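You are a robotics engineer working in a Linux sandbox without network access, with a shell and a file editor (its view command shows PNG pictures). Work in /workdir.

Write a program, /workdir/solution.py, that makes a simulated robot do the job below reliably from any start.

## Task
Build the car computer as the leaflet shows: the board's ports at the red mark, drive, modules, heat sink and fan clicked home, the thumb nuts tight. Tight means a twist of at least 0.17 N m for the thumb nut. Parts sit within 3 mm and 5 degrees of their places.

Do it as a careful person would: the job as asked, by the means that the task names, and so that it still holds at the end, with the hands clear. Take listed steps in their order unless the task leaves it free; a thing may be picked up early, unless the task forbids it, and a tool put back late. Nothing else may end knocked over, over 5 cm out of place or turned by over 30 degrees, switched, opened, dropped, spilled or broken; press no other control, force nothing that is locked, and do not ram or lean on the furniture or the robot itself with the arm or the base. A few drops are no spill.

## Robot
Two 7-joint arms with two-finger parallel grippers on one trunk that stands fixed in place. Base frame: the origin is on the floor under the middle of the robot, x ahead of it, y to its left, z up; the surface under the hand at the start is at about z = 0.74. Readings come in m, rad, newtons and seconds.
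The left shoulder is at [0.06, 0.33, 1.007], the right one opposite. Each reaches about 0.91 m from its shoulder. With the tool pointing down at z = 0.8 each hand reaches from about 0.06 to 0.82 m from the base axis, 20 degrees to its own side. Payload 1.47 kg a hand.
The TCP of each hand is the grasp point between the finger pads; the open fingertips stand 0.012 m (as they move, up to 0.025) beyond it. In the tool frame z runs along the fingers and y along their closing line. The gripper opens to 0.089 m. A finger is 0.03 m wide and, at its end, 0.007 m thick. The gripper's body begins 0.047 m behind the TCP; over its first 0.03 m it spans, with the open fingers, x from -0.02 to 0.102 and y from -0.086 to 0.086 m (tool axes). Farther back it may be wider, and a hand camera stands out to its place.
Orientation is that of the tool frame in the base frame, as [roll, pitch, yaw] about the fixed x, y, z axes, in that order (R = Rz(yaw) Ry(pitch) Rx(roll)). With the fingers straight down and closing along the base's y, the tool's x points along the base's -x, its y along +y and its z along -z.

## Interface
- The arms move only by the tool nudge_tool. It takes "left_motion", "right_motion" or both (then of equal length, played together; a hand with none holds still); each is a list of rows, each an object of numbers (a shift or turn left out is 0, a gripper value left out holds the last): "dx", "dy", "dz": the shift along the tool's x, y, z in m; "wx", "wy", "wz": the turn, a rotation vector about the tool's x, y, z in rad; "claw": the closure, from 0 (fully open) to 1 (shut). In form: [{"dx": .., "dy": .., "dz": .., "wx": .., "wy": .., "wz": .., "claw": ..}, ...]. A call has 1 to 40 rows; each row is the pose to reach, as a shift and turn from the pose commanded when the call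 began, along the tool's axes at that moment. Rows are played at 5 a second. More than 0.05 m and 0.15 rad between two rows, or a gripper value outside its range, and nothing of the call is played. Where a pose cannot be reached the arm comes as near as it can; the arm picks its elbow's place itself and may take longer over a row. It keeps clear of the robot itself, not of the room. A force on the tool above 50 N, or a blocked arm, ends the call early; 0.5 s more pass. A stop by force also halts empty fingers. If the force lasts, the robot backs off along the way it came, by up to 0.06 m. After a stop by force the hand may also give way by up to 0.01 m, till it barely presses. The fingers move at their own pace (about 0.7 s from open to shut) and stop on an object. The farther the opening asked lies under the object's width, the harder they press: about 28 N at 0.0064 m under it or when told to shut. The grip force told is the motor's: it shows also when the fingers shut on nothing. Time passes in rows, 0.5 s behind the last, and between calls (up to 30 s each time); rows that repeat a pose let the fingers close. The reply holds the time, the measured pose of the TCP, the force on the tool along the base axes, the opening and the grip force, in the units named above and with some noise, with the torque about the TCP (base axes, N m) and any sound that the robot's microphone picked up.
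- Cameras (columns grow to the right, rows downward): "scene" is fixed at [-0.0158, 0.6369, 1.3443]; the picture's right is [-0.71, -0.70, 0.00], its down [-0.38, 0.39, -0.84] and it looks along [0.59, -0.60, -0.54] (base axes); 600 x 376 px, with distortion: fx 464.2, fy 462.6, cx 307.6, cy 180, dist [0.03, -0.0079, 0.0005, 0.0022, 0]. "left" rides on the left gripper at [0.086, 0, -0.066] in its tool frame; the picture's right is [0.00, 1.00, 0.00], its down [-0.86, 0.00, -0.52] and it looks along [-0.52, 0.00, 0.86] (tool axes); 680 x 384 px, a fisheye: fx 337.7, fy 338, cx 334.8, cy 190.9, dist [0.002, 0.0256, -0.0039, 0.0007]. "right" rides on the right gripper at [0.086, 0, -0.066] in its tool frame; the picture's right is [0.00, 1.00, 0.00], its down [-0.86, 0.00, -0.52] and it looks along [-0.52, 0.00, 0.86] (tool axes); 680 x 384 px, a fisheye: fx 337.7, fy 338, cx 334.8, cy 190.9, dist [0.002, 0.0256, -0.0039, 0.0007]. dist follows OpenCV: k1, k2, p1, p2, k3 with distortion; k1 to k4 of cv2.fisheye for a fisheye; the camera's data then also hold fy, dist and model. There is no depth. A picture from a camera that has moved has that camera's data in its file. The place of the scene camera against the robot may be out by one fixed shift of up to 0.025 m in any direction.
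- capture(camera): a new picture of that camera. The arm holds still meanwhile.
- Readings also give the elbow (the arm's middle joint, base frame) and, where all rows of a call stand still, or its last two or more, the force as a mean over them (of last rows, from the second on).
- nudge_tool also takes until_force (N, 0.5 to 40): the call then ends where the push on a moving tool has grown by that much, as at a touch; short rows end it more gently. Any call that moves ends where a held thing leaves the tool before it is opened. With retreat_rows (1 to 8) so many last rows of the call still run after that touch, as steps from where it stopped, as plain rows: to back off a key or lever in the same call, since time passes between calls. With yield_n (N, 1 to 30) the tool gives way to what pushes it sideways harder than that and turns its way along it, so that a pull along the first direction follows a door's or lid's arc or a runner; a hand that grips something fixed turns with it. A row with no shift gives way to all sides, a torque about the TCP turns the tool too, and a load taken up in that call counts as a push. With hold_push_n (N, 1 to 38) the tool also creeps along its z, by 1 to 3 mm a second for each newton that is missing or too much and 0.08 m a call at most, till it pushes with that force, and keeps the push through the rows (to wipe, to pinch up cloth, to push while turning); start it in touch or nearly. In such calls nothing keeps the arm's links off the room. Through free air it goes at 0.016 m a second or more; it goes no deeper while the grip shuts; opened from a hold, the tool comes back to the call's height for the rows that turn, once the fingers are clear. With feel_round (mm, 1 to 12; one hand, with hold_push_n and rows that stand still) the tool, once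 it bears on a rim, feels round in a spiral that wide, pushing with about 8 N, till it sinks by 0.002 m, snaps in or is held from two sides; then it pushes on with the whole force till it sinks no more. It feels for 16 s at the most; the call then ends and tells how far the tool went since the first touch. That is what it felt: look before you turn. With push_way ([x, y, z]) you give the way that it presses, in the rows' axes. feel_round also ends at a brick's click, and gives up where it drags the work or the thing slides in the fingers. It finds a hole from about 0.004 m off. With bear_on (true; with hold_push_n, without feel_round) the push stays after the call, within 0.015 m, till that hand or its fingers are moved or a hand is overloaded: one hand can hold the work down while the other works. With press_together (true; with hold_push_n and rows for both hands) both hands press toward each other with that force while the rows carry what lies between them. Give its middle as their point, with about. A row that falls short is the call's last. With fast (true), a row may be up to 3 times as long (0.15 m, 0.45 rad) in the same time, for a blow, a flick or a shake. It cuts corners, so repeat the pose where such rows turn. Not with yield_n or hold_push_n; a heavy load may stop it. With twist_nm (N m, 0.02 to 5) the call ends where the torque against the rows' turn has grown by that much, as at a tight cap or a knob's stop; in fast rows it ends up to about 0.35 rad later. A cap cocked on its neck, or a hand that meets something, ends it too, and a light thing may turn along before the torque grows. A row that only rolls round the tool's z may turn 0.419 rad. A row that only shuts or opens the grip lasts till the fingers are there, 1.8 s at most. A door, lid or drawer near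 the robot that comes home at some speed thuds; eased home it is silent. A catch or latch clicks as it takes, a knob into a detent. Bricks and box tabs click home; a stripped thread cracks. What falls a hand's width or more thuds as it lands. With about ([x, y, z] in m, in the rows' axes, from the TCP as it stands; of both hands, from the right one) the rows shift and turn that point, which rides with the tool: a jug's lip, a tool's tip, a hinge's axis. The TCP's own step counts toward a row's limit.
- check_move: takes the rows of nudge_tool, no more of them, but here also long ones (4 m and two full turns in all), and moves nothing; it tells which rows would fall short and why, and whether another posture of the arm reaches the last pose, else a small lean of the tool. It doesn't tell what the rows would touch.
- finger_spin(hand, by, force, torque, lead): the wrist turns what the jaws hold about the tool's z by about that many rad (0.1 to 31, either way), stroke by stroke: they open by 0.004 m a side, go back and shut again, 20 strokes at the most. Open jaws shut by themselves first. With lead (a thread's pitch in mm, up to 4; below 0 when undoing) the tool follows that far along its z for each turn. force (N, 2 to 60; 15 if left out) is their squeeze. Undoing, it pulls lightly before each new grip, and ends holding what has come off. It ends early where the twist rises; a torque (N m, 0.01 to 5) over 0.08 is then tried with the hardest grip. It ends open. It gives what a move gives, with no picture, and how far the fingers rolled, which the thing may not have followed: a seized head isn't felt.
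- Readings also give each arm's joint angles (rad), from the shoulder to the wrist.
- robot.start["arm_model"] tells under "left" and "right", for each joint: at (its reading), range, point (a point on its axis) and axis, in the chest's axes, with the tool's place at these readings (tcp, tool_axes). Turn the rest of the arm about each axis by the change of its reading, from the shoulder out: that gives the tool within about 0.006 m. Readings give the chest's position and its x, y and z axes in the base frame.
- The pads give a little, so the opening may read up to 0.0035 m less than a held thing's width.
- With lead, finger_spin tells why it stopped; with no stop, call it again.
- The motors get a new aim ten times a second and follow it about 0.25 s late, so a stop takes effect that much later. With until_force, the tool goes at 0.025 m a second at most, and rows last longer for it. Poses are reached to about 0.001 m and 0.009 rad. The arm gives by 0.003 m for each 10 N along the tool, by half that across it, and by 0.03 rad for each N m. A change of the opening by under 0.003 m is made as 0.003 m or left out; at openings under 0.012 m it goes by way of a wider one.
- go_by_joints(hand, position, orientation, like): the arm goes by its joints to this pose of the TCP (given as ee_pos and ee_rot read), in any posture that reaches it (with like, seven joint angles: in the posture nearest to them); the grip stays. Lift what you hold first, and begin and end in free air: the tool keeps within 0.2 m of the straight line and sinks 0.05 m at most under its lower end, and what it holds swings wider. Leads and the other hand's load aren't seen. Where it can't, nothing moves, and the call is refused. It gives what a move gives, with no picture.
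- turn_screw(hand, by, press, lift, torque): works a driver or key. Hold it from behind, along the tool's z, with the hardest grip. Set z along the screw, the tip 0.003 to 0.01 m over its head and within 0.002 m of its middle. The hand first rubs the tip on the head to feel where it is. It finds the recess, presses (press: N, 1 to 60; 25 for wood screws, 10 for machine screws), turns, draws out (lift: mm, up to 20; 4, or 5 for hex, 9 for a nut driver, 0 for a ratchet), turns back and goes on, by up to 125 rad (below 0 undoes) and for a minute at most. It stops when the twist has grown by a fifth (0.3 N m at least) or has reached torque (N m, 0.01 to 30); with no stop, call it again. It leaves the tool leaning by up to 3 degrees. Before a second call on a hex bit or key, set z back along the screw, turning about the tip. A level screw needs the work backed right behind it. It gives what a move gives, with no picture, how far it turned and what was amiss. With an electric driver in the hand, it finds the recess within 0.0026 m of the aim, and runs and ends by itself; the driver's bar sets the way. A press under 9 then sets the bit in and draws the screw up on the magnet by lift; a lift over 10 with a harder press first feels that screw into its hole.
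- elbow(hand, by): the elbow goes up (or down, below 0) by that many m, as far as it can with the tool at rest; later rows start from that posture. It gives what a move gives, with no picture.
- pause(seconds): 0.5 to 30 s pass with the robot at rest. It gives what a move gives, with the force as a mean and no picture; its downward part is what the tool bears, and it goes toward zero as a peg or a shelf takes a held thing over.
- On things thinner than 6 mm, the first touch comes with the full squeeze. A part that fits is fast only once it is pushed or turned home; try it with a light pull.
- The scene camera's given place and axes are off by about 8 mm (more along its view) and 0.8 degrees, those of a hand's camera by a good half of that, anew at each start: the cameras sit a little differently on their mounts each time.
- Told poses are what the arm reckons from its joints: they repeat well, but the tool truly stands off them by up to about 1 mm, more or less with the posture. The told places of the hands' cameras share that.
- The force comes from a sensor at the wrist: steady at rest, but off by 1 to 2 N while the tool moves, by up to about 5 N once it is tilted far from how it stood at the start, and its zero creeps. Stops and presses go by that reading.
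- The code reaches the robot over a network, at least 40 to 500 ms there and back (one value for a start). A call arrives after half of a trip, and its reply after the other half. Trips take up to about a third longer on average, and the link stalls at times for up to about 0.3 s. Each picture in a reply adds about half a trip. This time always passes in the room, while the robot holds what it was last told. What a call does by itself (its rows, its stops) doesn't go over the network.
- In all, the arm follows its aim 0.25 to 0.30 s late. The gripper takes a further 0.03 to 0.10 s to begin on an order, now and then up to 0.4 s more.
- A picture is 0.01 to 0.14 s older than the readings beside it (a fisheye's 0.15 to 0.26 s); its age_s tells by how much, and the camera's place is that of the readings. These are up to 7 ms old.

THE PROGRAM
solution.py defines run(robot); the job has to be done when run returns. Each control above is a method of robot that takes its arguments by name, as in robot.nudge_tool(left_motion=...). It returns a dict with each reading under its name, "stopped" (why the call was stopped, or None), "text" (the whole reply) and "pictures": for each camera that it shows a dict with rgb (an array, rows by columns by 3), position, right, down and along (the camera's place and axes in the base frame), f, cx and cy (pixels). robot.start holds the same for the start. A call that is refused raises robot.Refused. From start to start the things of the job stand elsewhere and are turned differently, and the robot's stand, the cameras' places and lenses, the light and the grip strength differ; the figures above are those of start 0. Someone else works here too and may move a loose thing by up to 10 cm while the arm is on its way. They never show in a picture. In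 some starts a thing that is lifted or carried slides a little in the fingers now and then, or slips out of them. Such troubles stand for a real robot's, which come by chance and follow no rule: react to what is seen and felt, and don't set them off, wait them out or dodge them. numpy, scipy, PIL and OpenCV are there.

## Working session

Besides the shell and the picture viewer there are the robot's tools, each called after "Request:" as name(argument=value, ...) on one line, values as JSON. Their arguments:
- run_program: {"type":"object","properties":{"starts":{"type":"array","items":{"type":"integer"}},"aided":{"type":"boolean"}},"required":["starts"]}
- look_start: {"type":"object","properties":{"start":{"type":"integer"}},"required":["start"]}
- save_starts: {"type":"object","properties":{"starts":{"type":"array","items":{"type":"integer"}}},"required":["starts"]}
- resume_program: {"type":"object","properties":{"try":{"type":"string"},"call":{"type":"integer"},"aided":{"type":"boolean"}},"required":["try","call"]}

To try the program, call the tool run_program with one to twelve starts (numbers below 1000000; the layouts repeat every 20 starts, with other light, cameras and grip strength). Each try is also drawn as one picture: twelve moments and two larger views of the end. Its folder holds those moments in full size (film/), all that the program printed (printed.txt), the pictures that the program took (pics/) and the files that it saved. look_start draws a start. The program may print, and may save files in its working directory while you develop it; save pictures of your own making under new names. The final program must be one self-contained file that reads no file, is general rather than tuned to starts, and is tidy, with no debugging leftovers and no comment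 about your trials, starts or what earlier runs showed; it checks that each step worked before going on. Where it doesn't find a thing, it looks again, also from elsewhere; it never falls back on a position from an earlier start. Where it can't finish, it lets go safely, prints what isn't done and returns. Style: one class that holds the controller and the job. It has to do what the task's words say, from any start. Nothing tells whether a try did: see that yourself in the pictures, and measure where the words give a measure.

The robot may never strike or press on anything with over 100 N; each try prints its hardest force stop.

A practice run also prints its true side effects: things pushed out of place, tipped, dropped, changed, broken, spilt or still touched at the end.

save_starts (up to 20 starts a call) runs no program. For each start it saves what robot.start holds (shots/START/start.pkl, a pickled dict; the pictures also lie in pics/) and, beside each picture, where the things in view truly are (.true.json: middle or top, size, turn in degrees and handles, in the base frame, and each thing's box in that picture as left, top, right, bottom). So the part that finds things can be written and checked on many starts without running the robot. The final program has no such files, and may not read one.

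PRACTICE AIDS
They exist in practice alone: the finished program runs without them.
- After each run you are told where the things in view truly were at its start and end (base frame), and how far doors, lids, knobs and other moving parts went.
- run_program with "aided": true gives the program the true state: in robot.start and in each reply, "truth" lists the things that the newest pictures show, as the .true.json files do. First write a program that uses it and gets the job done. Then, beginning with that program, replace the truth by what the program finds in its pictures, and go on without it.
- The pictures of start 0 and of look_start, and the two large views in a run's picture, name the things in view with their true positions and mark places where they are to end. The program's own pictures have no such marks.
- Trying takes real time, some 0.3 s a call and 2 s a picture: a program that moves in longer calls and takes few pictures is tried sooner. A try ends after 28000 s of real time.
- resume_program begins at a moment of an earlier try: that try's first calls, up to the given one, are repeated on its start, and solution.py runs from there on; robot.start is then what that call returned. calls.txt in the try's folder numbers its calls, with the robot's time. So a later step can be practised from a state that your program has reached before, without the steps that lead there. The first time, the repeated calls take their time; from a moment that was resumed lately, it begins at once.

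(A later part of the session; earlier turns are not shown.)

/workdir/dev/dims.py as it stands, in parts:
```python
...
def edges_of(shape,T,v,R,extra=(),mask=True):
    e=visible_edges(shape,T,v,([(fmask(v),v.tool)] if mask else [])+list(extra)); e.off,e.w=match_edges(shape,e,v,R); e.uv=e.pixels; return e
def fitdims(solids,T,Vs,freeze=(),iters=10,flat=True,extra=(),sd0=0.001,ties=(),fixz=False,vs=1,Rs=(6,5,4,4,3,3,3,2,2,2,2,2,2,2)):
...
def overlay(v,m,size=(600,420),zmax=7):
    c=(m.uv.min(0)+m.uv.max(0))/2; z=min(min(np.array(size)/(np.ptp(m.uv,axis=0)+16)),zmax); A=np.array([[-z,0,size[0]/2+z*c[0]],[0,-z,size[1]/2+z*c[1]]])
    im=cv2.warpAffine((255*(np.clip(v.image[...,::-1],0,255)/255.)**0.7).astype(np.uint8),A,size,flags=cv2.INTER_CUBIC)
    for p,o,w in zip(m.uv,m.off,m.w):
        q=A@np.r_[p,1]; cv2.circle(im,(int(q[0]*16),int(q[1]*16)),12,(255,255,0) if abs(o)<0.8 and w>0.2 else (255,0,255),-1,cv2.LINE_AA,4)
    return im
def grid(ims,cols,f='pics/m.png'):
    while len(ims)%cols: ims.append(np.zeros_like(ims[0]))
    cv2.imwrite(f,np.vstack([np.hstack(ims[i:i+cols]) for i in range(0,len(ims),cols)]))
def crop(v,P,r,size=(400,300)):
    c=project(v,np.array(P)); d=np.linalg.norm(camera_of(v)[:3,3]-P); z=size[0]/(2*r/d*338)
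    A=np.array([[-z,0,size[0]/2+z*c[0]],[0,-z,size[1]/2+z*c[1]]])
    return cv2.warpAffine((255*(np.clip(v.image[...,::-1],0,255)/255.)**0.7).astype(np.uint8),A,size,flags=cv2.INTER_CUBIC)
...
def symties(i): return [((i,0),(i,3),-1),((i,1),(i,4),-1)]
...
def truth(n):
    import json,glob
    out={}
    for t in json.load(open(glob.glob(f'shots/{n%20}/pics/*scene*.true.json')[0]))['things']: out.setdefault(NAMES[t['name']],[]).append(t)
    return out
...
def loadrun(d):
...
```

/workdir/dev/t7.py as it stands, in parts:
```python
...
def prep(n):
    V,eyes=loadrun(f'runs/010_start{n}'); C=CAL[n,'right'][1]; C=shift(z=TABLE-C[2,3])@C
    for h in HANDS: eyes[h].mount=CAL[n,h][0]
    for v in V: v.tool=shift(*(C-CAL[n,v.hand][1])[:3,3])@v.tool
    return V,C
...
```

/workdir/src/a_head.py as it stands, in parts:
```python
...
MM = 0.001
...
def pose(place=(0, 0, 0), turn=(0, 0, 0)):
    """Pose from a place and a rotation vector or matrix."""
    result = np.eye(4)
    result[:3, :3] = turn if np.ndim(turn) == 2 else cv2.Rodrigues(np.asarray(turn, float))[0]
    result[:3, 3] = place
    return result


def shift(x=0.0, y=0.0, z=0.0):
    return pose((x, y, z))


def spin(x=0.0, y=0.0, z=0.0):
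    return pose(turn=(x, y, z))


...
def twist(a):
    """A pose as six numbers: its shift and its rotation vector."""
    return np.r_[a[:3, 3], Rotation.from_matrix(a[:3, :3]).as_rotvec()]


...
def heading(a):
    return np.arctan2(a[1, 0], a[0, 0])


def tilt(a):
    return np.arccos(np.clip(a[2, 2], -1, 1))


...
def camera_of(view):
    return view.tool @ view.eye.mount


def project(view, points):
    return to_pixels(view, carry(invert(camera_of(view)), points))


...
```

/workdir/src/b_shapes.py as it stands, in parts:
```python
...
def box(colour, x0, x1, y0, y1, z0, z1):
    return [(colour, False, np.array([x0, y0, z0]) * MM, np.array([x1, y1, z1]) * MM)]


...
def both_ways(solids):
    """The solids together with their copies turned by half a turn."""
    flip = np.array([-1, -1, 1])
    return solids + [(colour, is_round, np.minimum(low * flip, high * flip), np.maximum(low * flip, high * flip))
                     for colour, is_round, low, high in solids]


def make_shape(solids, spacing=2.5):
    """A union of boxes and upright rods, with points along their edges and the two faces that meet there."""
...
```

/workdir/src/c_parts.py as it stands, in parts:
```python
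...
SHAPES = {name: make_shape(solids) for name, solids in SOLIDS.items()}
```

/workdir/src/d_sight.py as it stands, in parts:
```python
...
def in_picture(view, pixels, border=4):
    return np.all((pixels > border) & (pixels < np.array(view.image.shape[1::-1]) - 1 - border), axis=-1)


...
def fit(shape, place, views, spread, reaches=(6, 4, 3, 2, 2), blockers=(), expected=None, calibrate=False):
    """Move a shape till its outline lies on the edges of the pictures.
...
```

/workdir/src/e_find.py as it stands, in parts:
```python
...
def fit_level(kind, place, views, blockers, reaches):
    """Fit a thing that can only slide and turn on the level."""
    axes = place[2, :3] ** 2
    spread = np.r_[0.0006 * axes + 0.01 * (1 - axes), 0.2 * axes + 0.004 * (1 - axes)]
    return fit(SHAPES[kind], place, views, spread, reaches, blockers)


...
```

```bash
cd /workdir && cat dev/dims.py dev/t7.py dev/t10.py dev/p10.sh dev/fake.py dev/mkstate.py; ls runs; cat runs/011_start27/dev.txt | head -120
```

```text
import sys,pickle,time
exec(''.join(open(f'src/{f}.py').read() for f in ('a_head','b_shapes','c_parts','c2_hand','d_sight','e_find','e2_grips','f1_move','f2_see','f3_plan','f4_job')))
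np.set_printoptions(precision=2,suppress=True,linewidth=170)
NOM=pose([0.0864,0,-0.0664],[-0.426,-0.426,1.5284])
def mkview(pic,tool,eye,opening=0.089):
    v=make_view(pic,tool,eye,opening); v.rgb=pic['rgb']; return v
def load5():
    L=pickle.load(open('runs/004_start5/log.pkl','rb')); C=pickle.load(open('dev/corr5.pkl','rb')); V=[]
    for l,c in zip(L,C):
        p=l['pic']; u,_,v=np.linalg.svd(np.c_[p['right'],p['down'],p['along']]); cam=pose(p['position'],u@v)@pose(c[:3],c[3:])
        r=l['read']; h=l['hand']; tool=pose(r[h+'_ee_pos'],Rotation.from_euler('xyz',r[h+'_ee_rot']).as_matrix())
        w=mkview(p,tool,SimpleNamespace(mount=invert(tool)@cam),r[h+'_gripper_width']); w.tag=l['tag']; w.hand=h; V.append(w)
    return V
def fmask(v):
    w=v.opening*500; t=tip_length(v.opening)*1e3
    return make_shape(both_ways(box(None,-18,18,w-2,w+16,t-50,t+2)+box(None,-18,18,w-8,w+50,t-90,t-36)))
def edges_of(shape,T,v,R,extra=(),mask=True):
    e=visible_edges(shape,T,v,([(fmask(v),v.tool)] if mask else [])+list(extra)); e.off,e.w=match_edges(shape,e,v,R); e.uv=e.pixels; return e
def fitdims(solids,T,Vs,freeze=(),iters=10,flat=True,extra=(),sd0=0.001,ties=(),fixz=False,vs=1,Rs=(6,5,4,4,3,3,3,2,2,2,2,2,2,2)):
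    solids=[(c,r,l.copy(),h.copy()) for c,r,l,h in solids]; s0=np.array([np.r_[l,h] for _,_,l,h in solids])
    for it in range(iters):
        sh=make_shape(solids,1.5); R=Rs[it]; A=[];b=[];ws=[]; n=len(solids); M=[]
        for vi,v in enumerate(Vs):
            m=edges_of(sh,T,v,R,extra); M.append(m); G=m.slope; J=np.zeros((len(G),6+6*n+6*len(Vs))); J[:,:3]=G; J[:,3:6]=np.cross(m.points,G); J[:,6+6*n+6*vi:12+6*n+6*vi]=J[:,:6]
            own=m.owner; lo,hi=sh.low[own],sh.high[own]; f=(m.points-lo)/np.maximum(hi-lo,1e-6)
            for k in range(3):
                J[np.arange(len(own)),6+6*own+k]=G[:,k]*(1-f[:,k]); J[np.arange(len(own)),9+6*own+k]=G[:,k]*f[:,k]
            A.append(J);b.append(m.off);ws.append(m.w)
        A=np.vstack(A);b=np.concatenate(b);w0=np.concatenate(ws); x=np.zeros(A.shape[1]); cur=np.array([np.r_[l,h] for _,_,l,h in solids])
        sd=np.full((n,6),sd0 if it>=2 else 1e-6)
        for i,k in freeze: sd[i,k]=1e-7
        pri=np.r_[1e-2,1e-2,1e-7 if fixz else 1e-2,[1e-6 if flat else 1]*2,1,sd.ravel(),np.tile([1e-4*vs]*3+[3e-4]*3,len(Vs))]; mu=np.r_[np.zeros(6),(s0-cur).ravel(),np.zeros(6*len(Vs))]
        for _ in range(4):
            w=w0/(1+((A@x-b)/(R*0.25))**2); H=A.T@(A*w[:,None])+np.diag(1/pri**2); 
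            for i,(c,r,l,h) in enumerate(solids):
                cs=[]
                if r: e=np.zeros(len(x)); e[6+6*i+np.array([0,3,1,4])]=[-1,1,1,-1]; cs.append(e)
                if h[2]-l[2]<1e-4: e=np.zeros(len(x)); e[6+6*i+np.array([2,5])]=[-1,1]; cs.append(e)
                for e in cs: H+=np.outer(e,e)*1e14
            for (i,k),(j,l),s in ties:
                e=np.zeros(len(x)); e[6+6*i+k]=1; e[6+6*j+l]=-s; H+=np.outer(e,e)*1e14
            x=np.linalg.solve(H,A.T@(w*b)+mu/pri**2)
        T=T@pose(x[:3],x[3:6]); cur=cur+x[6:6+6*n].reshape(n,6); solids=[(c,r,q[:3],q[3:]) for (c,r,_,_),q in zip(solids,cur)]
    print('pose',T[:3,3]*1e3,np.degrees(heading(T)).round(2),'tilt',np.degrees(tilt(T)).round(2),'rms',np.sqrt(np.average((A@x-b)**2,weights=w)).round(2))
    se=np.sqrt(np.diag(np.linalg.inv(H)))[6:6+6*n].reshape(n,6)
    for (c,r,l,h),e in zip(solids,se):
        v=np.c_[l,h].ravel()*1e3; e=np.c_[e[:3],e[3:]].ravel()
        print('  ',c,'rod' if r else 'box',' '.join(f'{a:.1f}'+('?' if q>4e-4 else '') for a,q in zip(v,e)))
    return T,solids,M
def overlay(v,m,size=(600,420),zmax=7):
    c=(m.uv.min(0)+m.uv.max(0))/2; z=min(min(np.array(size)/(np.ptp(m.uv,axis=0)+16)),zmax); A=np.array([[-z,0,size[0]/2+z*c[0]],[0,-z,size[1]/2+z*c[1]]])
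    im=cv2.warpAffine((255*(np.clip(v.image[...,::-1],0,255)/255.)**0.7).astype(np.uint8),A,size,flags=cv2.INTER_CUBIC)
    for p,o,w in zip(m.uv,m.off,m.w):
        q=A@np.r_[p,1]; cv2.circle(im,(int(q[0]*16),int(q[1]*16)),12,(255,255,0) if abs(o)<0.8 and w>0.2 else (255,0,255),-1,cv2.LINE_AA,4)
    return im
def grid(ims,cols,f='pics/m.png'):
    while len(ims)%cols: ims.append(np.zeros_like(ims[0]))
    cv2.imwrite(f,np.vstack([np.hstack(ims[i:i+cols]) for i in range(0,len(ims),cols)]))
def crop(v,P,r,size=(400,300)):
    c=project(v,np.array(P)); d=np.linalg.norm(camera_of(v)[:3,3]-P); z=size[0]/(2*r/d*338)
    A=np.array([[-z,0,size[0]/2+z*c[0]],[0,-z,size[1]/2+z*c[1]]])
    return cv2.warpAffine((255*(np.clip(v.image[...,::-1],0,255)/255.)**0.7).astype(np.uint8),A,size,flags=cv2.INTER_CUBIC)
def P0(x,y,z,yaw): return shift(x,y,z)@spin(z=np.radians(yaw))
def symties(i): return [((i,0),(i,3),-1),((i,1),(i,4),-1)]
NAMES={'computer chassis':'chassis','main board':'board','clear cover':'cover','red spacer':'spacer','disk drive':'drive','heat sink':'sink','cooling fan':'fan','memory module':'memory','power module':'power','thumb nut':'nut'}
def truth(n):
    import json,glob
    out={}
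    for t in json.load(open(glob.glob(f'shots/{n%20}/pics/*scene*.true.json')[0]))['things']: out.setdefault(NAMES[t['name']],[]).append(t)
    return out
def loadlog(f):
    L=pickle.load(open(f,'rb')); eyes={h:SimpleNamespace(mount=MOUNT.copy(),wood=[]) for h in HANDS}; V=[]
    for l in L:
        if 'tool' not in l:
            r=l['read']; h=l['hand']; l['tool']=pose(r[h+'_ee_pos'],Rotation.from_euler('xyz',r[h+'_ee_rot']).as_matrix()); l['opening']=r[h+'_gripper_width']
        v=mkview(l['pic'],l['tool'],eyes[l['hand']],l['opening']); v.tag=l['tag']; v.hand=l['hand']; v.truth=l.get('truth'); learn_wood(v); V.append(v)
    return V,eyes
LOGS={5:'runs/004_start5/log.pkl',1:'runs/006_start1/log.pkl',3:'runs/006_start3/log.pkl',10:'runs/006_start10/log.pkl',13:'runs/006_start13/log.pkl'}
def loadrun(d):
    import glob,json
    L=pickle.load(open(d+'/log.pkl','rb')); L=L['views'] if isinstance(L,dict) else L
    F=sorted([f for f in glob.glob(d+'/pics/*.png') if not f.split('/')[-1].startswith('000') and 'scene' not in f],key=lambda f:int(f.split('/')[-1].split('_')[0]))
    eyes={h:SimpleNamespace(mount=MOUNT.copy(),wood=[]) for h in HANDS}; V=[]
    for l,f in zip(L,F[-len(L):] if len(F)>len(L) else F):
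        p=json.load(open(f[:-3]+'json')); p['rgb']=cv2.imread(f)[...,::-1]
        v=mkview(p,l['tool'],eyes[l['hand']],l['opening']); v.tag=l['tag']; v.hand=l['hand']; v.file=f; v.meta=l
        if 'mount' in l: v.eye.mount=l['mount']
        if l['tag'] in('chassis','survey'): learn_wood(v)
        V.append(v)
    return V,eyes
NEW=[20,21,22,23,24,26,27,28,30,32,34]
exec(open('dev/dims.py').read())
CAL=pickle.load(open('dev/cal.pkl','rb'))
def prep(n):
    V,eyes=loadrun(f'runs/010_start{n}'); C=CAL[n,'right'][1]; C=shift(z=TABLE-C[2,3])@C
    for h in HANDS: eyes[h].mount=CAL[n,h][0]
    for v in V: v.tool=shift(*(C-CAL[n,v.hand][1])[:3,3])@v.tool
    return V,C
SYM=dict(board=360,drive=360,fan=90,sink=180,power=180,memory=180,cover=180)
def err(kind,P,TT):
    c=carry(P,SHAPES[kind].middle)
    if kind not in TT: return '%s yaw %.1f'%((P[:3,3]*1e3).round(),np.degrees(heading(P)))
    t=min(TT[kind],key=lambda t:np.linalg.norm(t['centre']-c)); s=SYM.get(kind)
    return '%s y%s t%.0f/%d'%(((c-t['centre'])*1e3).round().astype(int),'' if not s else '%.0f'%((np.degrees(heading(P))-t['yaw']+s/2)%s-s/2),np.degrees(tilt(P)),t.get('tilt',0))
def furnish(V,C):
    Vs=[v for v in V if v.tag=='survey']; c=C[:3,3]; F={}
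    for kind,side,h in (('left_mat',1,'left'),('right_mat',-1,'right')):
        W=[v for v in Vs if v.hand==h]; F[kind]=fit_level(kind,find_patch(W,'brown',2*SHAPES[kind].half[:2],c+[0,0.26*side,0]),W,[],(8,6,4,3,2,2)).pose
    F['leaflet']=fit_level('leaflet',find_patch(V,'white',(0.03,0.43),c+[0.18,0,0])@shift(-0.019)@spin(y=-LEAFLET_SLOPE),Vs,[],(14,8,6,4,3,2,2)).pose
    F['room']=shift(*find_corner(Vs,c),TABLE); return F
if __name__=='__main__':
  for n in map(int,sys.argv[1].split(',')):
    V,C=prep(n); TT=truth(n); F=furnish(V,C); B=[(SHAPES['chassis'],C),(SHAPES['leaflet'],F['leaflet'])]; print('==',n)
    for kind in sys.argv[2].split(','):
        h='right' if kind in('cover','spacer','nut') else 'left'
        Vs=[v for v in V if v.tag=='survey' and v.hand==h]; t=time.time(); o=F['room'][:3,3]
        reg=np.array([[o[0]+0.005,o[1] if h=='right' else C[1,3],TABLE],[o[0]+0.5,C[1,3]+0.5*(h=='left'),TABLE+0.017]])
        for rep in range(2 if kind in ROUND else 1):
            R=detect(kind,Vs,reg,B,[(SHAPES[k],F[k]) for k in ('left_mat','right_mat')]); K=[]
            for r in R:
                if all(np.linalg.norm(carry(r.pose,SHAPES[kind].middle)-carry(k.pose,SHAPES[kind].middle))>0.02 for k in K) and r.score>0.5*R[0].score: K.append(r)
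            print(kind,'%.0fs'%(time.time()-t),' | '.join('%.2f(%.2f) %s'%(r.score,r.match,err(kind,r.pose,TT)) for r in K[:5 if kind in ROUND else 2]))
            B+= [(SHAPES[kind],r.pose) for r in K[:4 if kind in ROUND else 1]]
            if len(K)>=4: break
exec(open("dev/t9.py").read().rsplit("if __name__",1)[0])
def d(p): return '%s%.1f(w%.0f d%.0f l%.0f/%.0f o%.0f/%.0f)'%(p.hand[0],p.grip.cost+p.take.cost+p.leave.cost,p.grip.width*1e3,p.grip.depth*1e3,np.degrees(slant(p.grip.start@p.grip.hold)),np.degrees(slant(p.leave.place@p.grip.hold)),(p.take.opening-p.grip.width)*1e3,(p.leave.opening-p.grip.width)*1e3)
for n in map(int,sys.argv[1].split(',')):
    s=scene(n); out=[]; t0=time.time()
    G=s.chassis_goals()
    if G:
        p=next(filter(None,(s.plan(s.chassis,[g],(0.05,0.05)) for g in G)),None)
        if p: out.append('CHASSIS '+d(p)+str(((p.leave.place-s.chassis.at)[:2,3]*1e3).round())+'%.0f'%np.degrees(heading(invert(s.chassis.at)@p.leave.place))); s.chassis.at=p.leave.place
        else: out.append('CHASSIS NO')
    for kind,onto,seat,rim in STEPS:
        base=next(t for t in s.things if t.kind==onto); goals=alike(kind,s.place_of(base)@shift(*np.array(seat)*MM)); sl=(0.5,0.05 if kind=='nut' else 0.45)
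        if not s.loose([kind]): out.append(kind+' none'); continue
        th=next((t for t in s.loose([kind]) if s.plan(t,goals,sl)),s.loose([kind])[0])
        for k in range(4):
            p=s.plan(th,goals,sl)
            if p: out.append(kind[:3]+' '+d(p)); break
            r=s.plan_relay(th,s.best_reach(goals[0][:3,3])[1])
            if not r: out.append(kind+' STUCK'); break
            out.append('RELAY '+d(r)+'%.0fmm'%(1e3*np.linalg.norm((r.leave.place-th.at)[:2,3]))); th.at=r.leave.place
        s.put(th,p.leave.place if p else goals[0],base)
    print(n,'%.0fs'%(time.time()-t0),' '.join(out).replace(' l0/0','').replace(' o14/14',''))
export OMP_NUM_THREADS=1; (timeout 500 python3 -u dev/t10.py $1 > /tmp/a.txt 2>&1 & timeout 500 python3 -u dev/t10.py $2 > /tmp/b.txt 2>&1; wait); cat /tmp/a.txt /tmp/b.txt | tr -s ' ' | sed -E 's/(dri|pow|mem|sin|fan|cov|nut|boa) [lr]0\.[0-9]\([^)]*\) ?//g; s/spa [lr]1\.[0-9]\([^)]*\) ?//g'
# kinematic stand-in for the robot (no pictures)
class Fake:
    class Refused(Exception): pass
    def __init__(s,n):
        s.start=pickle.load(open(f'shots/{n}/start.pkl','rb')); s.r=dict(s.start); s.n=0
        s.arms={h:make_arm(s.start['arm_model'][h],np.array(s.start['chest position'])) for h in HANDS}
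    def set(s,h,T,q):
        s.r=dict(s.r); s.r[h+'_ee_pos']=T[:3,3]; s.r[h+'_ee_rot']=Rotation.from_matrix(T[:3,:3]).as_euler('xyz'); s.r['stopped']=None
        if q is not None: s.r[h+'_joint angles']=q
        return s.r
    def go_by_joints(s,hand,position,orientation,like):
        print('   go',hand,np.array(position),np.array(like)); return s.set(hand,pose(position,Rotation.from_euler('xyz',orientation).as_matrix()),like)
    def nudge_tool(s,**k):
        h='left' if 'left_motion' in k else 'right'; rows=k[h+'_motion']; d=np.array([rows[-1].get(x,0) for x in ROW_KEYS])
        T=pose(s.r[h+'_ee_pos'],Rotation.from_euler('xyz',s.r[h+'_ee_rot']).as_matrix())@pose(d[:3],d[3:])
        if d.any(): print('   nudge',h,T[:3,3])
        s.set(h,T,posture(s.arms[h],T))
        if 'claw' in rows[0]: s.r[h+'_gripper_width']=(1-rows[0]['claw'])*FULL_OPENING
        return s.r
    def capture(s,camera): return s.start
# usage: mkstate.py run_dir view  -> dev/state.py (lets a Dev be rebuilt in a resumed run)
exec(open('dev/dims.py').read())
import base64
d,i=sys.argv[1],int(sys.argv[2]); L=pickle.load(open(d+'/log.pkl','rb')); n=int(d.split('start')[1])%20
st=pickle.load(open(f'shots/{n}/start.pkl','rb'))
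S=dict(things=[(k,p.tolist(),h) for k,p,h in L['views'][i]['things']],tool=L['views'][i]['tool'].tolist(),eyes={h:(e.mount.tolist(),[w.tolist() for w in e.wood]) for h,e in L['eyes'].items()},offsets={h:o.tolist() for h,o in L['offsets'].items()},arm=st['arm_model'],chest=list(st['chest position']))
open('dev/state.py','w').write('\nSTATE='+repr(S)+'''
def revive(robot):
    robot.start['arm_model']=STATE['arm']; robot.start['chest position']=STATE['chest']; s=Dev(robot); s.things=[]
    for h in HANDS: s.eyes[h].mount=np.array(STATE['eyes'][h][0]); s.eyes[h].wood=[np.array(w) for w in STATE['eyes'][h][1]]; s.offsets[h]=np.array(STATE['offsets'][h])
    T=[s.add(k,np.array(p)) for k,p,h in STATE['things']]; s.room,s.chassis=T[:2]; s.mats=T[2:4]
    for t,(k,p,h) in zip(T,STATE['things']):
        if h in HANDS: t.holder=h; t.at=invert(np.array(STATE['tool']))@t.at; t.grip=SimpleNamespace(width=s.opening(h))
        elif h: s.put(t,np.array(p),next(o for o in T if o.kind==h))
    return s
''')
002_start0
003_start0
004_start5
005_start9
006_start1
006_start10
006_start13
006_start3
007_start5
008_start5
009_start5
010_start20
010_start21
010_start22
010_start23
010_start24
010_start26
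010_start27
010_start28
010_start29
010_start30
010_start32
010_start34
011_start25
011_start27
011_start29
012_start27
013_start27
[  21] calib right 0.90 [497.4  73.1 739.7] [ 0.4 -1.3  1.8 -0.4  0.6  0. ]
[  56] calib left 0.83 [498.3  73.  739.9] [ 0.4  6.  -1.9  0.3  0.2 -0.7]
[  72]   find board 0.58(0.68)[656 419 764] t10 | rest []
[  72]   find drive 0.77(0.91)[457 421 753] t0 | rest [0.33, 0.28]
[  72]   find fan 0.70(0.75)[458 243 754] t0 | rest [0.7, 0.6, 0.5]
[  72]   find sink 0.60(0.66)[457 323 755] t4 | rest [0.59, 0.24, 0.23]
[  72]   find cover 0.71(0.81)[ 587 -163  767] t1 | rest [0.69, 0.19, 0.11]
[  72]   find spacer 0.88(0.96)[518 -40 748] t90 0.86(0.92)[ 601 -293  747] t90 0.85(0.94)[ 501 -177  770] t0 0.75(0.81)[462 -42 747] t90 | rest [0.4, 0.37, 0.32]
[  72]   find nut 0.85(0.92)[ 351 -235  748] t0 0.84(0.92)[ 427 -208  756] t0 0.79(0.87)[ 421 -156  756] t0 0.79(0.89)[ 415 -105  756] t0 | rest [0.84, 0.84, 0.78]
[  72]   find memory 0.47(0.63)[608 260 764] t5 | rest [0.45, 0.36, 0.34]
[  72]   find power 0.31(0.49)[531 254 773] t0 | rest [0.27, 0.12, 0.1]
[  72] ===== drive try 0 call 44
[  72] inspect drive v 14
[ 109]   find drive 0.70(0.83)[457 421 753] t0 | rest [0.64, 0.36, 0.27]
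[ 109] take drive left c0.2 w54 d9 slant 0/0 open 68/68 v16
[ 132]   last 0.78/236 [-0.1  0.4  0.8  0.2  0.1  0.1] w 54.0 held [0.1 0.  0.1 0.  0.2 0. ]
[ 141]   load 0.57/236 [-0.4  0.1 -0.5  0.1  0.1 -0.1] 0.58/236 [-0.4  0.1 -0.4  0.   0.2 -0.1]
[ 141]   base v17 0.85/439 [-0.3  0.2 -0.  -0.  -0.   0.1]
[ 147]   load 0.61/236 [ 0.1  0.  -0.1  0.   0.   0. ] 0.61/236 [ 0.  -0.  -0.1  0.  -0.   0. ]
[ 147]   base v18 0.75/437 [ 0.2 -0.3 -0.1 -0.1  0.  -0. ]
[ 153]     start [-0.4 -0.8  9.1 -0.4 -0.3  0.2] F [-0.1 -0.1 -0.4] M [ 1. -3.  1.]
[ 155]     down [ 0.1 -0.3  2.4 -0.4 -0.3  0.2] F [ 0.  -0.4  0.3] M [7. 0. 1.]
[ 157]     ! 82 nudge_tool heard: snap
[ 157]     push 26.0 r0.0 [-0.  -0.1  0.  -0.1 -0.6 -0. ] F [-2.1  0.6 25. ] M [8. 2. 4.]
[ 160]     push 1.0 r0.0 [-1.5  0.4 -0.2 -0.1 -0.4 -0.2] F [-0.3  0.   2.7] M [ 1. -1.  2.]
[ 160]     in [-1.5  0.4 -0.2 -0.1 -0.4 -0.2] F [-0.3  0.   2.7] M [ 1. -1.  2.]
[ 164]   confirm v19 0.62/236 [-1.8  0.8  1.   0.3  0.5 -0. ]
[ 164] ===== board try 0 call 87
[ 164] inspect board v 20
[ 176]   find board 0.54(0.72)[656 419 764] t10 | rest [0.54, 0.13]
[ 176] take board left c0.4 w18 d10 slant 10/0 open 32/32 v22
[ 198]   last 0.72/702 [-0.4 -0.3 -0.1  0.4  0.1 -0. ] w 18.0 held [ 0.1 -0.  -0.  -0.   0.1  0. ]
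[ 208]   load 0.49/531 [-0.7  0.1  4.8  0.  -3.7 -0.6] 0.23/513 [ 0.2 -0.1  0.6  0.2 -0.4  0. ]
[ 208]   base v23 0.78/161 [-1.4  0.8  0.4  0.  -0.   0.1]
[ 211]   load 0.79/537 [-0.  -0.3  2.5  0.5  3.1  0.1] 0.51/529 [-0.  -0.2  1.1  0.4  1.2  0.1]
[ 211]   base v24 0.77/174 [ 0.2  0.1 -0.1  0.  -0.  -0.2]
[ 217]     start [-0.2  0.1 61.3 -0.   0.4 -0.4] F [ 0.3  0.1 -0.9] M [0. 2. 1.]
[ 220]     down [-0.5 -0.2 43.6 -0.4  0.9 -0.5] F [ 0.2 -0.2  0. ] M [5. 2. 2.]
[ 224]     push 2.5 r0.7 [-0.5 -0.2 40.  -0.4  0.8 -0.5] F [-0.1 -0.3 -1. ] M [ 7. -3.  1.]
[ 227]     down [-0.2 -0.2  0.9 -0.4  0.8 -0.5] F [-0.5  0.1  0. ] M [ 2. -5.  1.]
[ 227]     in [-0.2 -0.2  0.9 -0.4  0.8 -0.5] F [-0.5  0.1  0. ] M [ 2. -5.  1.]
[ 231]   confirm v25 0.71/710 [-0.4 -0.3  0.9  0.   0.5 -0.8]
[ 231] ===== power try 0 call 129
[ 231] inspect power v 26
[ 246]   find power 0.32(0.54)[530 253 765] t4 | rest [0.32, 0.31, 0.31]
[ 246] take power left c0.1 w10 d15 slant 4/0 open 24/24 v28
[ 270]   last 0.46/94 [-0.2 -1.3  0.3 -1.1 -0.   0.6] w 9.9 held [-0.1  0.  -0.3  0.  -0.1  0. ]
[ 278]   load 0.65/63 [ 0.1 -0.  -1.6  0.3 -1.1 -0.1] 0.62/63 [-0.3 -0.  -0.2  0.3  0.2 -0.1]
[ 278]   base v29 0.75/655 [-0.3 -0.   0.5 -0.1  0.1 -0.8]
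[ 283]   load 0.69/64 [-1.8  0.   1.2  0.1 -4.9 -0.1] 0.64/63 [-0.1  0.  -0.   0.1 -0.  -0.1]
[ 283]   base v30 0.77/544 [-0.2 -0.1  0.1  0.   0.1  0.1]
[ 289]     start [ 0.4  0.  10.   0.1 -0.2  0.2] F [ 0.2 -0.4  0.2] M [4. 2. 1.]
[ 290]     down [-0.2 -0.   6.2  0.  -0.2  0.2] F [ 0.  -0.2 -0.2] M [-3. -7.  1.]
[ 294]     push 2.5 r0.7 [-0.4 -0.   6.2  0.  -0.3  0.2] F [ 0.5 -0.2  0.5] M [-1.  0.  0.]
[ 295]     down [-0.2 -0.   5.9  0.  -0.3  0.2] F [ 0.5  0.1 -0.3] M [-6. -1. -1.]
[ 300]     push 2.5 r1.4 [-1.4  0.4  5.6  0.1 -0.2  0.2] F [ 0.5 -1.2  2.6] M [-4.  0.  0.]
[ 302]     down [-0.7 -0.   5.4  0.1 -0.   0.2] F [-0.1  0.1  0.5] M [-5. -2.  1.]
[ 307]     push 2.5 r2.1 [-1.6  0.5  5.8  0.2  0.   0.2] F [-0.4 -0.9  1. ] M [-3. -5.  1.]
[ 308]     down [-1.5  0.1  5.5  0.2  0.   0.2] F [-0.5  0.2  0.5] M [-5. -7.  1.]
[ 312]   load 0.56/68 [ 0.4 -0.1 -0.1 -0.  -8.1 -0.1] 0.62/63 [-0.1 -0.1 -0.1  0.   0.  -0.1]
[ 312]   base v31 0.55/526 [-1.7 -0.3  0.9 -0.1 -0.2 -0.8]
[ 318]     start [-0.6  0.1  9.6  0.   0.3  0.1] F [ 8.5 -1.4  1.4] M [ -8. -34.   0.]
[ 320]     down [ 0.2  0.5  7.7  0.3 -0.2  0.1] F [ 1.3 -0.4  0.1] M [-1. -7.  2.]
[ 323]     push 2.5 r0.7 [-0.   0.5  5.5  0.3 -0.2  0.1] F [ 0.7 -0.2  3.2] M [ 3. -7.  2.]
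[ 325]     down [ 0.1  0.2  4.   0.3 -0.2  0.1] F [ 1.9 -0.9 -0.1] M [ 0. -9.  2.]
[ 327]     ! 187 nudge_tool heard: snap
[ 327]     push 26.0 r0.0 [-1.   1.  -1.3  0.6  1.2  0.1] F [-3.   1.  25.5] M [ -8. -25.   2.]
[ 330]     push 1.0 r0.0 [ 0.4 -0.9 -0.5  0.4  0.3  0.1] F [ 1.1 -0.1  1.7] M [ -4. -18.   2.]
[ 330]     in [ 0.4 -0.9 -0.5  0.4  0.3  0.1] F [ 1.1 -0.1  1.7] M [ -4. -18.   2.]
[ 334]   confirm v32 0.56/92 [ 0.2 -0.5  1.2  1.1 -0.   0.5]
[ 334] ===== memory try 0 call 192
[ 334] inspect memory v 33
[ 346]   find memory 0.36(0.53)[607 258 765] t4 | rest [0.36, 0.32, 0.26]
[ 346] take memory left c0.1 w4 d15 slant 4/0 open 18/18 v35
[ 361]   last 0.72/136 [ 0.1 -0.1 -0.1  0.  -0.1 -0.1] w 3.6 held [ 0.5 -0.  -0.2 -0.  -0.1  0. ]
[ 370]   load 0.49/76 [-2.4 -0.   0.6  0.   0.6 -0. ] 0.49/78 [-0. -0.  0. -0.  0. -0.]
[ 370]   base v36 0.66/603 [-0.8  1.7 -0.8 -0.  -0.   0.6]
[ 375]   load 0.54/76 [-0.7  0.  -0.1 -0.1  0.4  0.1] 0.52/78 [-0.   0.   0.  -0.1 -0.   0. ]
[ 375]   base v37 0.65/517 [ 0.1 -0.6  0.3  0.1 -0.   0.1]
[ 381]     start [ 0.5  0.   9.3 -0.1  0.2 -0. ] F [ 0.2 -0.2  0. ] M [1. 2. 0.]
[ 383]     down [ 0.5  0.2  5.4 -0.2  0.2 -0.1] F [-0.2 -0.1 -0.6] M [ 0. -5.  1.]
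[ 386]     push 2.5 r0.7 [ 1.  -0.2  5.6 -0.1  0.3 -0. ] F [-1.1 -0.1  1.4] M [-1. -3.  2.]
[ 388]     down [ 1.2 -0.   5.5 -0.2  0.2 -0.1] F [-0.3  0.1  0.1] M [-7. -3. -1.]
[ 393]     push 2.5 r1.4 [ 1.5 -0.7  5.4 -0.2  0.1 -0.1] F [-1.2 -1.2  4.2] M [-11.  -6.   0.]
[ 394]     down [ 1.5 -0.1  5.6 -0.1  0.2 -0.1] F [-0.7 -0.3  1.5] M [ 8. -5.  4.]
[ 400]     push 2.5 r2.1 [ 1.5 -0.1  6.1 -0.1  0.2 -0.1] F [-0.3 -0.1 -0.7] M [ 0. -6.  1.]
[ 401]     down [ 1.7 -0.2  5.7 -0.1  0.2 -0.1] F [-0.9  0.1  0.5] M [  0. -10.   1.]
[ 405]   load 0.36/78 [-0.2  0.   0.2  0.  -1.2  0. ] 0.43/78 [-0.  0. -0. -0. -0.  0.]
[ 405]   base v38 0.42/519 [ 0.1  0.1 -0.   0.1 -0.1  0.7]
[ 411]     start [-0.   0.1  9.8 -0.1 -0.2  0.1] F [-0.2 -0.3  0.2] M [ 3. -4.  2.]
[ 413]     down [ 0.2 -0.1  6.  -0.1 -0.2  0.1] F [ 0.4 -0.2 -0.1] M [1. 1. 1.]
[ 416]     push 2.5 r0.7 [ 0.7 -0.3  6.   0.  -0.2  0.1] F [ 0.  -0.3  0.8] M [ 6. -8.  1.]
[ 417]     down [ 0.6 -0.3  5.7 -0.  -0.1  0.1] F [-0.7 -0.4  0.4] M [  3. -10.   1.]
[ 422]     push 2.5 r1.4 [ 1.3 -1.1  5.4 -0.  -0.2  0.1] F [-0.6 -0.9  2.2] M [-10.  -5.  -1.]
[ 424]     down [ 0.8 -0.2  5.  -0.  -0.1  0.2] F [-0.3  0.1  0.2] M [-7. -5.  1.]
[ 429]     push 2.5 r2.1 [ 1.6 -1.4  5.4 -0.1 -0.2  0.1] F [-0.8 -1.1  2.2] M [ 2. -4.  1.]
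[ 431]     down [ 1.2 -0.6  5.4 -0.1 -0.1  0.2] F [-0.5  0.   0.4] M [-13.  -8.   3.]
[ 434]   load 0.28/94 [ 5.  -0.   0.6  0.  -6.4  0. ] 0.32/78 [ 0. -0.  0. -0. -0.  0.]
[ 434]   base v39 0.39/519 [ 0.2  0.7  0.4  0.1 -0.   0.3]
[ 440]     start [ 1.2 -0.7  9.4 -0.1  0.2 -0. ] F [-5.5 -4.8 -1.1] M [-13.  21.   0.]
[ 442]     down [ 1.5 -0.8  7.5 -0.2  0.2 -0. ] F [-1.  -0.9 -0.2] M [0. 1. 1.]
[ 445]     push 2.5 r0.7 [ 1.3 -0.9  6.3 -0.2  0.2  0.1] F [-2.  -0.4  2.1] M [-1. -6.  1.]
[ 447]     down [ 1.1 -0.8  4.8 -0.1  0.2 -0. ] F [-0.3 -0.7  0.6] M [ 1. -1.  0.]
[ 451]     push 2.5 r1.4 [ 1.3 -0.9  5.3 -0.3  0.1 -0. ] F [-0.2 -0.7 -0.8] M [-5. -1.  2.]
[ 453]     down [ 1.3 -0.9  4.9 -0.1  0.2 -0. ] F [-0.3 -0.2  0.2] M [ 0. -1.  1.]
[ 458]     push 2.5 r2.1 [ 1.5 -1.3  5.3 -0.3  0.1 -0. ] F [-0.7 -0.8 -0.4] M [ 5. -2.  0.]
[ 460]     down [ 1.4 -0.9  5.3 -0.1  0.1  0. ] F [-0.1 -0.3  0.3] M [-1. -1.  1.]
[ 463]   load 0.35/64 [ 5.7 -0.4 -1.2 -0.2 -3.5 -0.3] 0.53/78 [-0. -0.  0. -0.  0. -0.]
[ 463]   base v40 0.67/522 [ 0.7 -0.6 -0.6 -0.1 -0.1 -1.1]
[ 469]     start [-1.6  0.2  9.5  0.2 -0.   0.2] F [ 0.  -0.3  0. ] M [ 4. -1.  1.]
[ 471]     down [-1.7 -0.2  6.6 -0.1 -0.4  0.2] F [ 0.3 -0.1  0.9] M [-1.  0.  1.]
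[ 474]     push 2.5 r0.7 [-1.1 -0.4  6.7 -0.1 -0.4  0.1] F [ 1.6 -0.9  0.6] M [-6. -9.  1.]
[ 476]     down [-1.1  0.1  6.  -0.  -0.4  0.2] F [ 1.3 -0.5 -1.6] M [-2. -8.  0.]
[ 480]     push 2.5 r1.4 [ 0.  -0.7  5.8 -0.1 -0.4  0.2] F [ 0.2 -0.9  2.1] M [ 1. -7.  3.]
[ 482]     down [-0.4 -0.2  5.4 -0.  -0.2  0.2] F [-0.4  0.1  1.1] M [-10.   0.  -1.]
[ 487]     push 2.5 r2.1 [ 0.4 -0.7  5.6 -0.1 -0.5  0.2] F [0.9 0.1 2.1] M [-10.   2.   0.]
[ 489]     down [-0.4 -0.5  5.3 -0.  -0.2  0.2] F [0.1 0.2 1.5] M [-5.  4. -3.]
[ 492]   load 0.32/88 [ 2.2  0.   0.8  0.  -3.9  0. ] 0.37/78 [ 0.   0.1  0.   0.1 -0.  -0. ]
[ 492]   base v41 0.41/514 [-0.7  0.2  0.4  0.1 -0.1  0.9]
[ 498]     start [ 0.2  0.5 10.3 -0.2  0.   0.1] F [-1.2 -9.7  3. ] M [-33.   4.   4.]
```

```bash
cd /workdir && cat > /tmp/q.py <<'E'
exec(open('dev/t7.py').read().rsplit("if __name__",1)[0])
for n in (3,14,7,2):
    t=truth(n)['power'][0]; print(n,{k:t[k] for k in t if k not in('name',)})
ims=[]
for n in (23,34):
    V,C=prep(n); t=truth(n)['power'][0]
    for v in V:
        if v.hand=='left' and np.all(in_picture(v,project(v,np.array([t['centre']])),20)):
            print(n,v.tag,np.linalg.norm(camera_of(v)[:3,3]-t['centre']))
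            ims.append(crop(v,t['centre'],0.04,(400,300)))
grid(ims,4)
E
python3 /tmp/q.py
```

```text
3 {'centre': [0.608, 0.31, 0.753], 'size': [0.044, 0.01, 0.033], 'yaw': -108.0, 'tilt': 91, 'foot_top_z': [0.748, 0.758], 'box': [231, 239, 257, 261]}
14 {'centre': [0.625, 0.255, 0.753], 'size': [0.044, 0.01, 0.033], 'yaw': -18.0, 'tilt': 91, 'foot_top_z': [0.748, 0.758], 'box': [203, 250, 230, 273]}
7 {'centre': [0.532, 0.254, 0.764], 'size': [0.044, 0.01, 0.033], 'yaw': -90.0, 'tilt': 0, 'foot_top_z': [0.748, 0.781], 'box': [288, 211, 301, 231]}
2 {'centre': [0.487, 0.257, 0.764], 'size': [0.044, 0.01, 0.033], 'yaw': -87.0, 'tilt': 0, 'foot_top_z': [0.748, 0.781], 'box': [270, 159, 283, 166]}
23 chassis 0.37633693148089503
23 chassis 0.3471082641398188
23 survey 0.3191998693936658
23 survey 0.33138653009441815
23 survey 0.3108313733405187
34 chassis 0.3571596662385548
34 chassis 0.31784248392192965
34 survey 0.32689442593376283
34 survey 0.32682908351205575
34 survey 0.3048378477217788
```

View /workdir/pics/m.png

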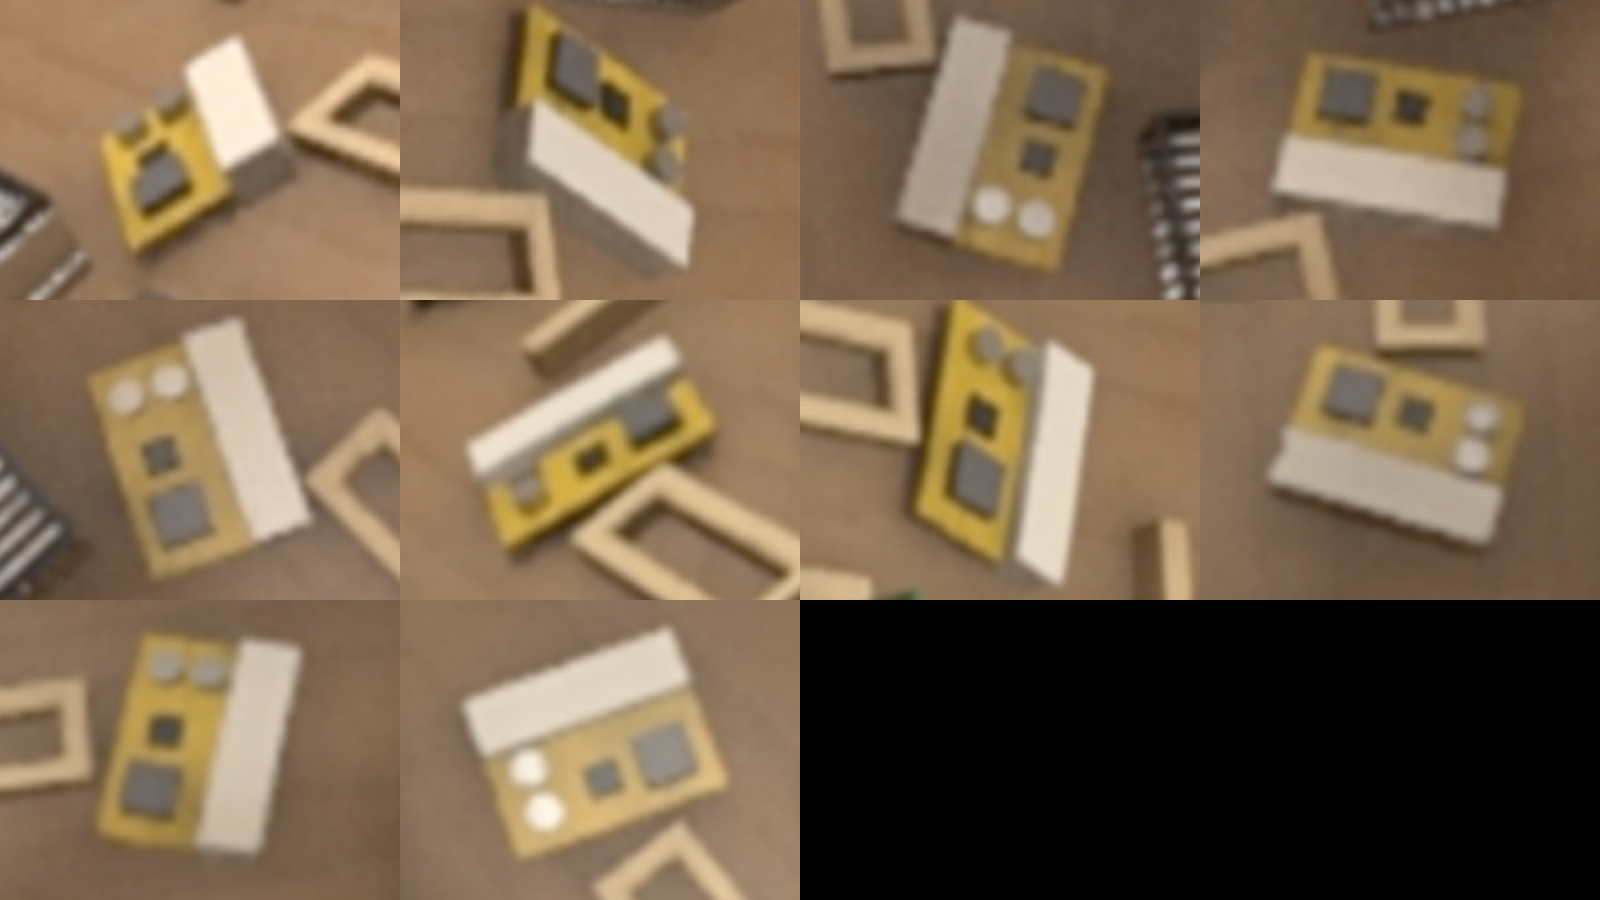

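```bash
cd /workdir && cat > /tmp/q.py <<'E'
exec(open('dev/t7.py').read().rsplit("if __name__",1)[0])
ims=[]
S=box("ivory", -22, 22, -5, 5, 0, 11)+box("yellow", -22, 22, -0.8, 0.8, 11, 33)
S+=box("dull", -17.5, -6.5, -5, -0.8, 17, 28) + box("dull", -3.5, 3.5, -2.2, -0.8, 18, 25)+ box(None, 8, 16, -5, -0.8, 13, 31)
for n in (23,34):
    V,C=prep(n); t=truth(n)['power'][0]
    Vs=[v for v in V if v.hand=='left' and np.all(in_picture(v,project(v,np.array([t['centre']])),20))]
    best=None
    for yaw in (0,180):
        P=shift(*t['centre'])@spin(z=np.radians(t['yaw']+yaw))@spin(x=-np.pi/2)@shift(z=-0.0165)
        r=fit_level('power',P,Vs,[],(6,4,3,2,2)); print(r.match)
        if best is None or r.match>best.match: best=r; bp=P
    T,So,M=fitdims(S,bp,Vs,flat=False,freeze=[(0,2),(4,0),(4,1),(4,2),(4,3),(4,4),(4,5)],ties=symties(0)+symties(1)+[((0,5),(1,2),1)])
    ims+=[overlay(v,m,(400,300),9) for v,m in zip(Vs,M)]
grid(ims,4)
E
python3 /tmp/q.py
```

```text
0.3455036880624858
0.5953593662581503
pose [622.44 304.91 753.9 ] 71.85 tilt 87.08 rms 0.29
   ivory box -21.9 21.9 -5.1 5.1 -0.0 11.8
   yellow box -21.7 21.7 -0.7 0.7 11.8 32.3
   dull box -17.3 -6.5 -4.8? -0.5? 17.8 28.7
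   dull box -2.6? 4.1? -1.8? -1.0? 19.5 26.4
   None box 8.0 16.0 -5.0 -0.8 13.0 31.0
0.381564899300084
0.6104672658015993
pose [629.09 269.99 755.92] 161.97 tilt 93.61 rms 0.42
   ivory box -21.8 21.8 -4.3? 4.3? 0.0 10.7
   yellow box -21.6 21.6 -1.9 1.9 10.7 31.7
   dull box -17.7 -6.9 -4.5? -0.8? 16.2? 27.6?
   dull box -3.1? 4.2 -2.1? -0.8? 18.4? 25.7?
   None box 8.0 16.0 -5.0 -0.8 13.0 31.0
```

View /workdir/pics/m.png

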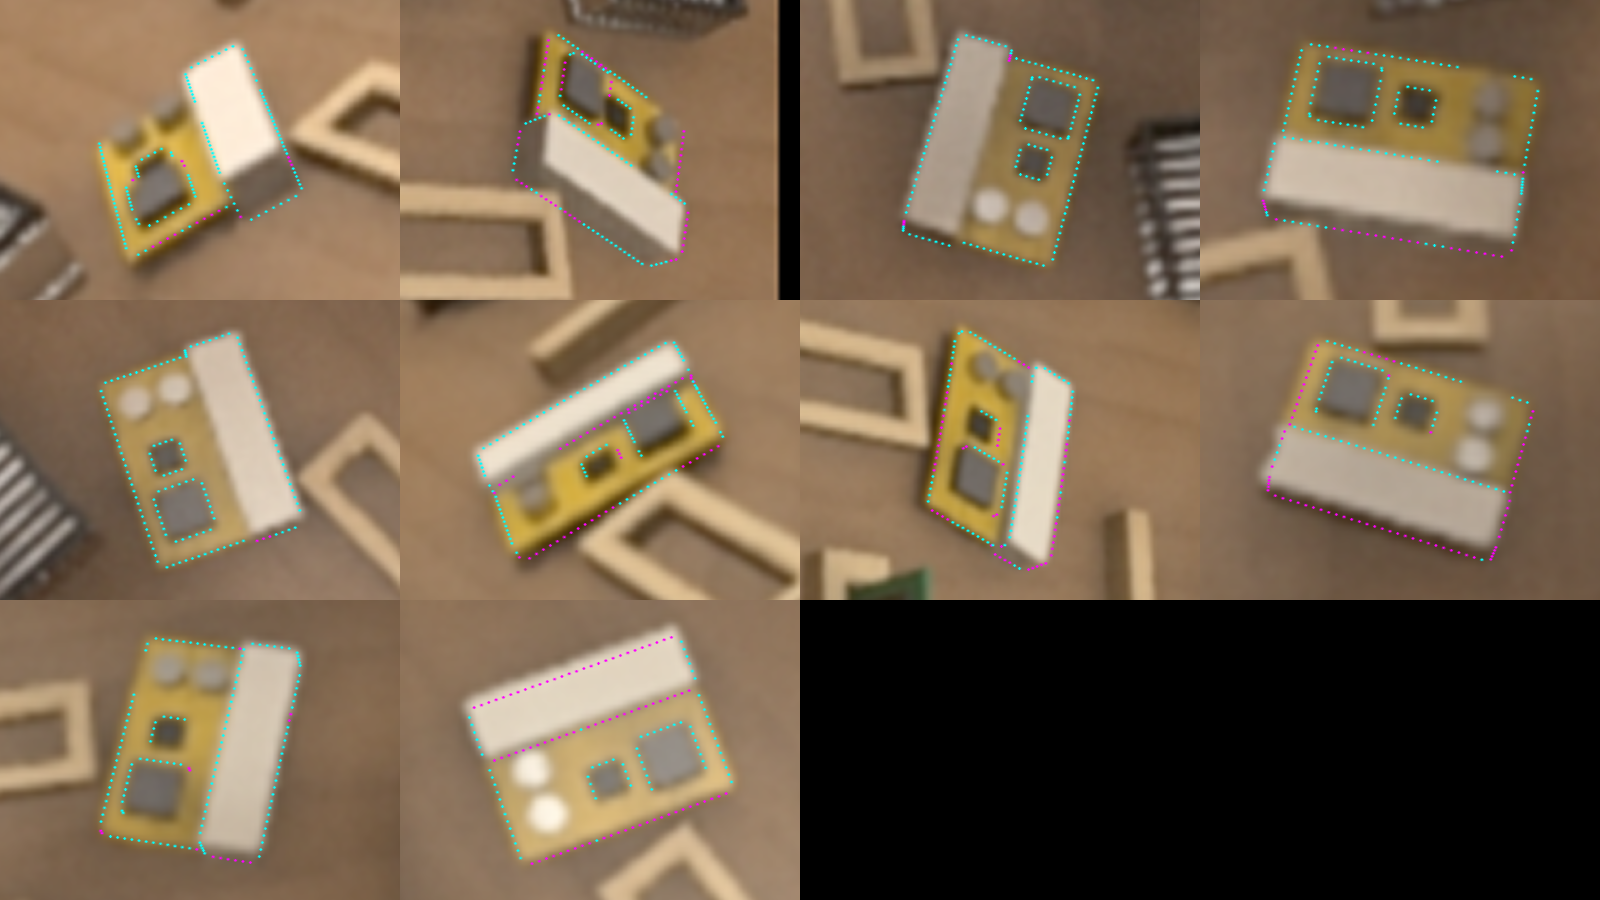

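```bash
cd /workdir && cat > /tmp/q.py <<'E'
exec(open('dev/t7.py').read().rsplit("if __name__",1)[0])
ims=[]
def model(h): return (box("ivory", -22, 22, -5, 5, 0, h) + box("bright", -22, 22, -5, 5, h, h+0.005)
    + box("yellow", -22, 22, -0.8, 0.8, h, 33)
    + both_ways(box("dull", -17.5, -6.5, -4.8, -0.8, 17.8, 28.8) + box("dull", -3.2, 3.8, -2.0, -0.8, 19.3, 26.3)
                + box(None, 8, 16, -5, -0.8, 13, 31)))
V,eyes=loadrun('runs/011_start27')
th=V[28].meta['things']; P=[p for k,p,h in th if k=='power'][0]; B=[(SHAPES[k],p) for k,p,h in th if k in('left_mat',)]
print(P[:3,3],truth(27)['power'][0]['centre'])
Vs=V[26:29]
for h in (9,12):
    sh=make_shape(model(h))
    for dz in (-2,0,2):
        r=fit(sh,shift(*P[:2,3],0.748+dz*MM)@spin(z=heading(P)),Vs,[0.01]*3+[0.2]*3,(6,4,3,2,2),B)
        print(h,dz,round(r.match,2),r.pose[:3,3]*1e3,np.degrees(twist(r.pose)[3:]),np.degrees(tilt(r.pose)))
        if dz==0: ims+=[overlay(v,edges_of(make_shape(model(h),1.5),r.pose,v,2,B),(520,400),9) for v in Vs]
grid(ims,3)
E
python3 /tmp/q.py
```

```text
[0.53 0.25 0.75] [0.532, 0.254, 0.764]
9 -2 0.71 [531.31 253.69 749.65] [ -0.35  -0.48 -89.47] 0.5360658714145338
9 0 0.71 [531.36 253.52 750.04] [ -0.77  -0.9  -89.41] 1.0659381727547952
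9 2 0.7 [531.36 253.49 750.1 ] [ -0.84  -0.9  -89.38] 1.103940813650208
12 -2 0.76 [531.6  253.44 748.68] [  0.16  -1.09 -89.29] 0.992113259401453
12 0 0.75 [531.61 253.44 748.66] [  0.17  -1.11 -89.3 ] 1.014576390964826
12 2 0.76 [531.62 253.44 748.67] [  0.17  -1.14 -89.28] 1.0402652653925355
```

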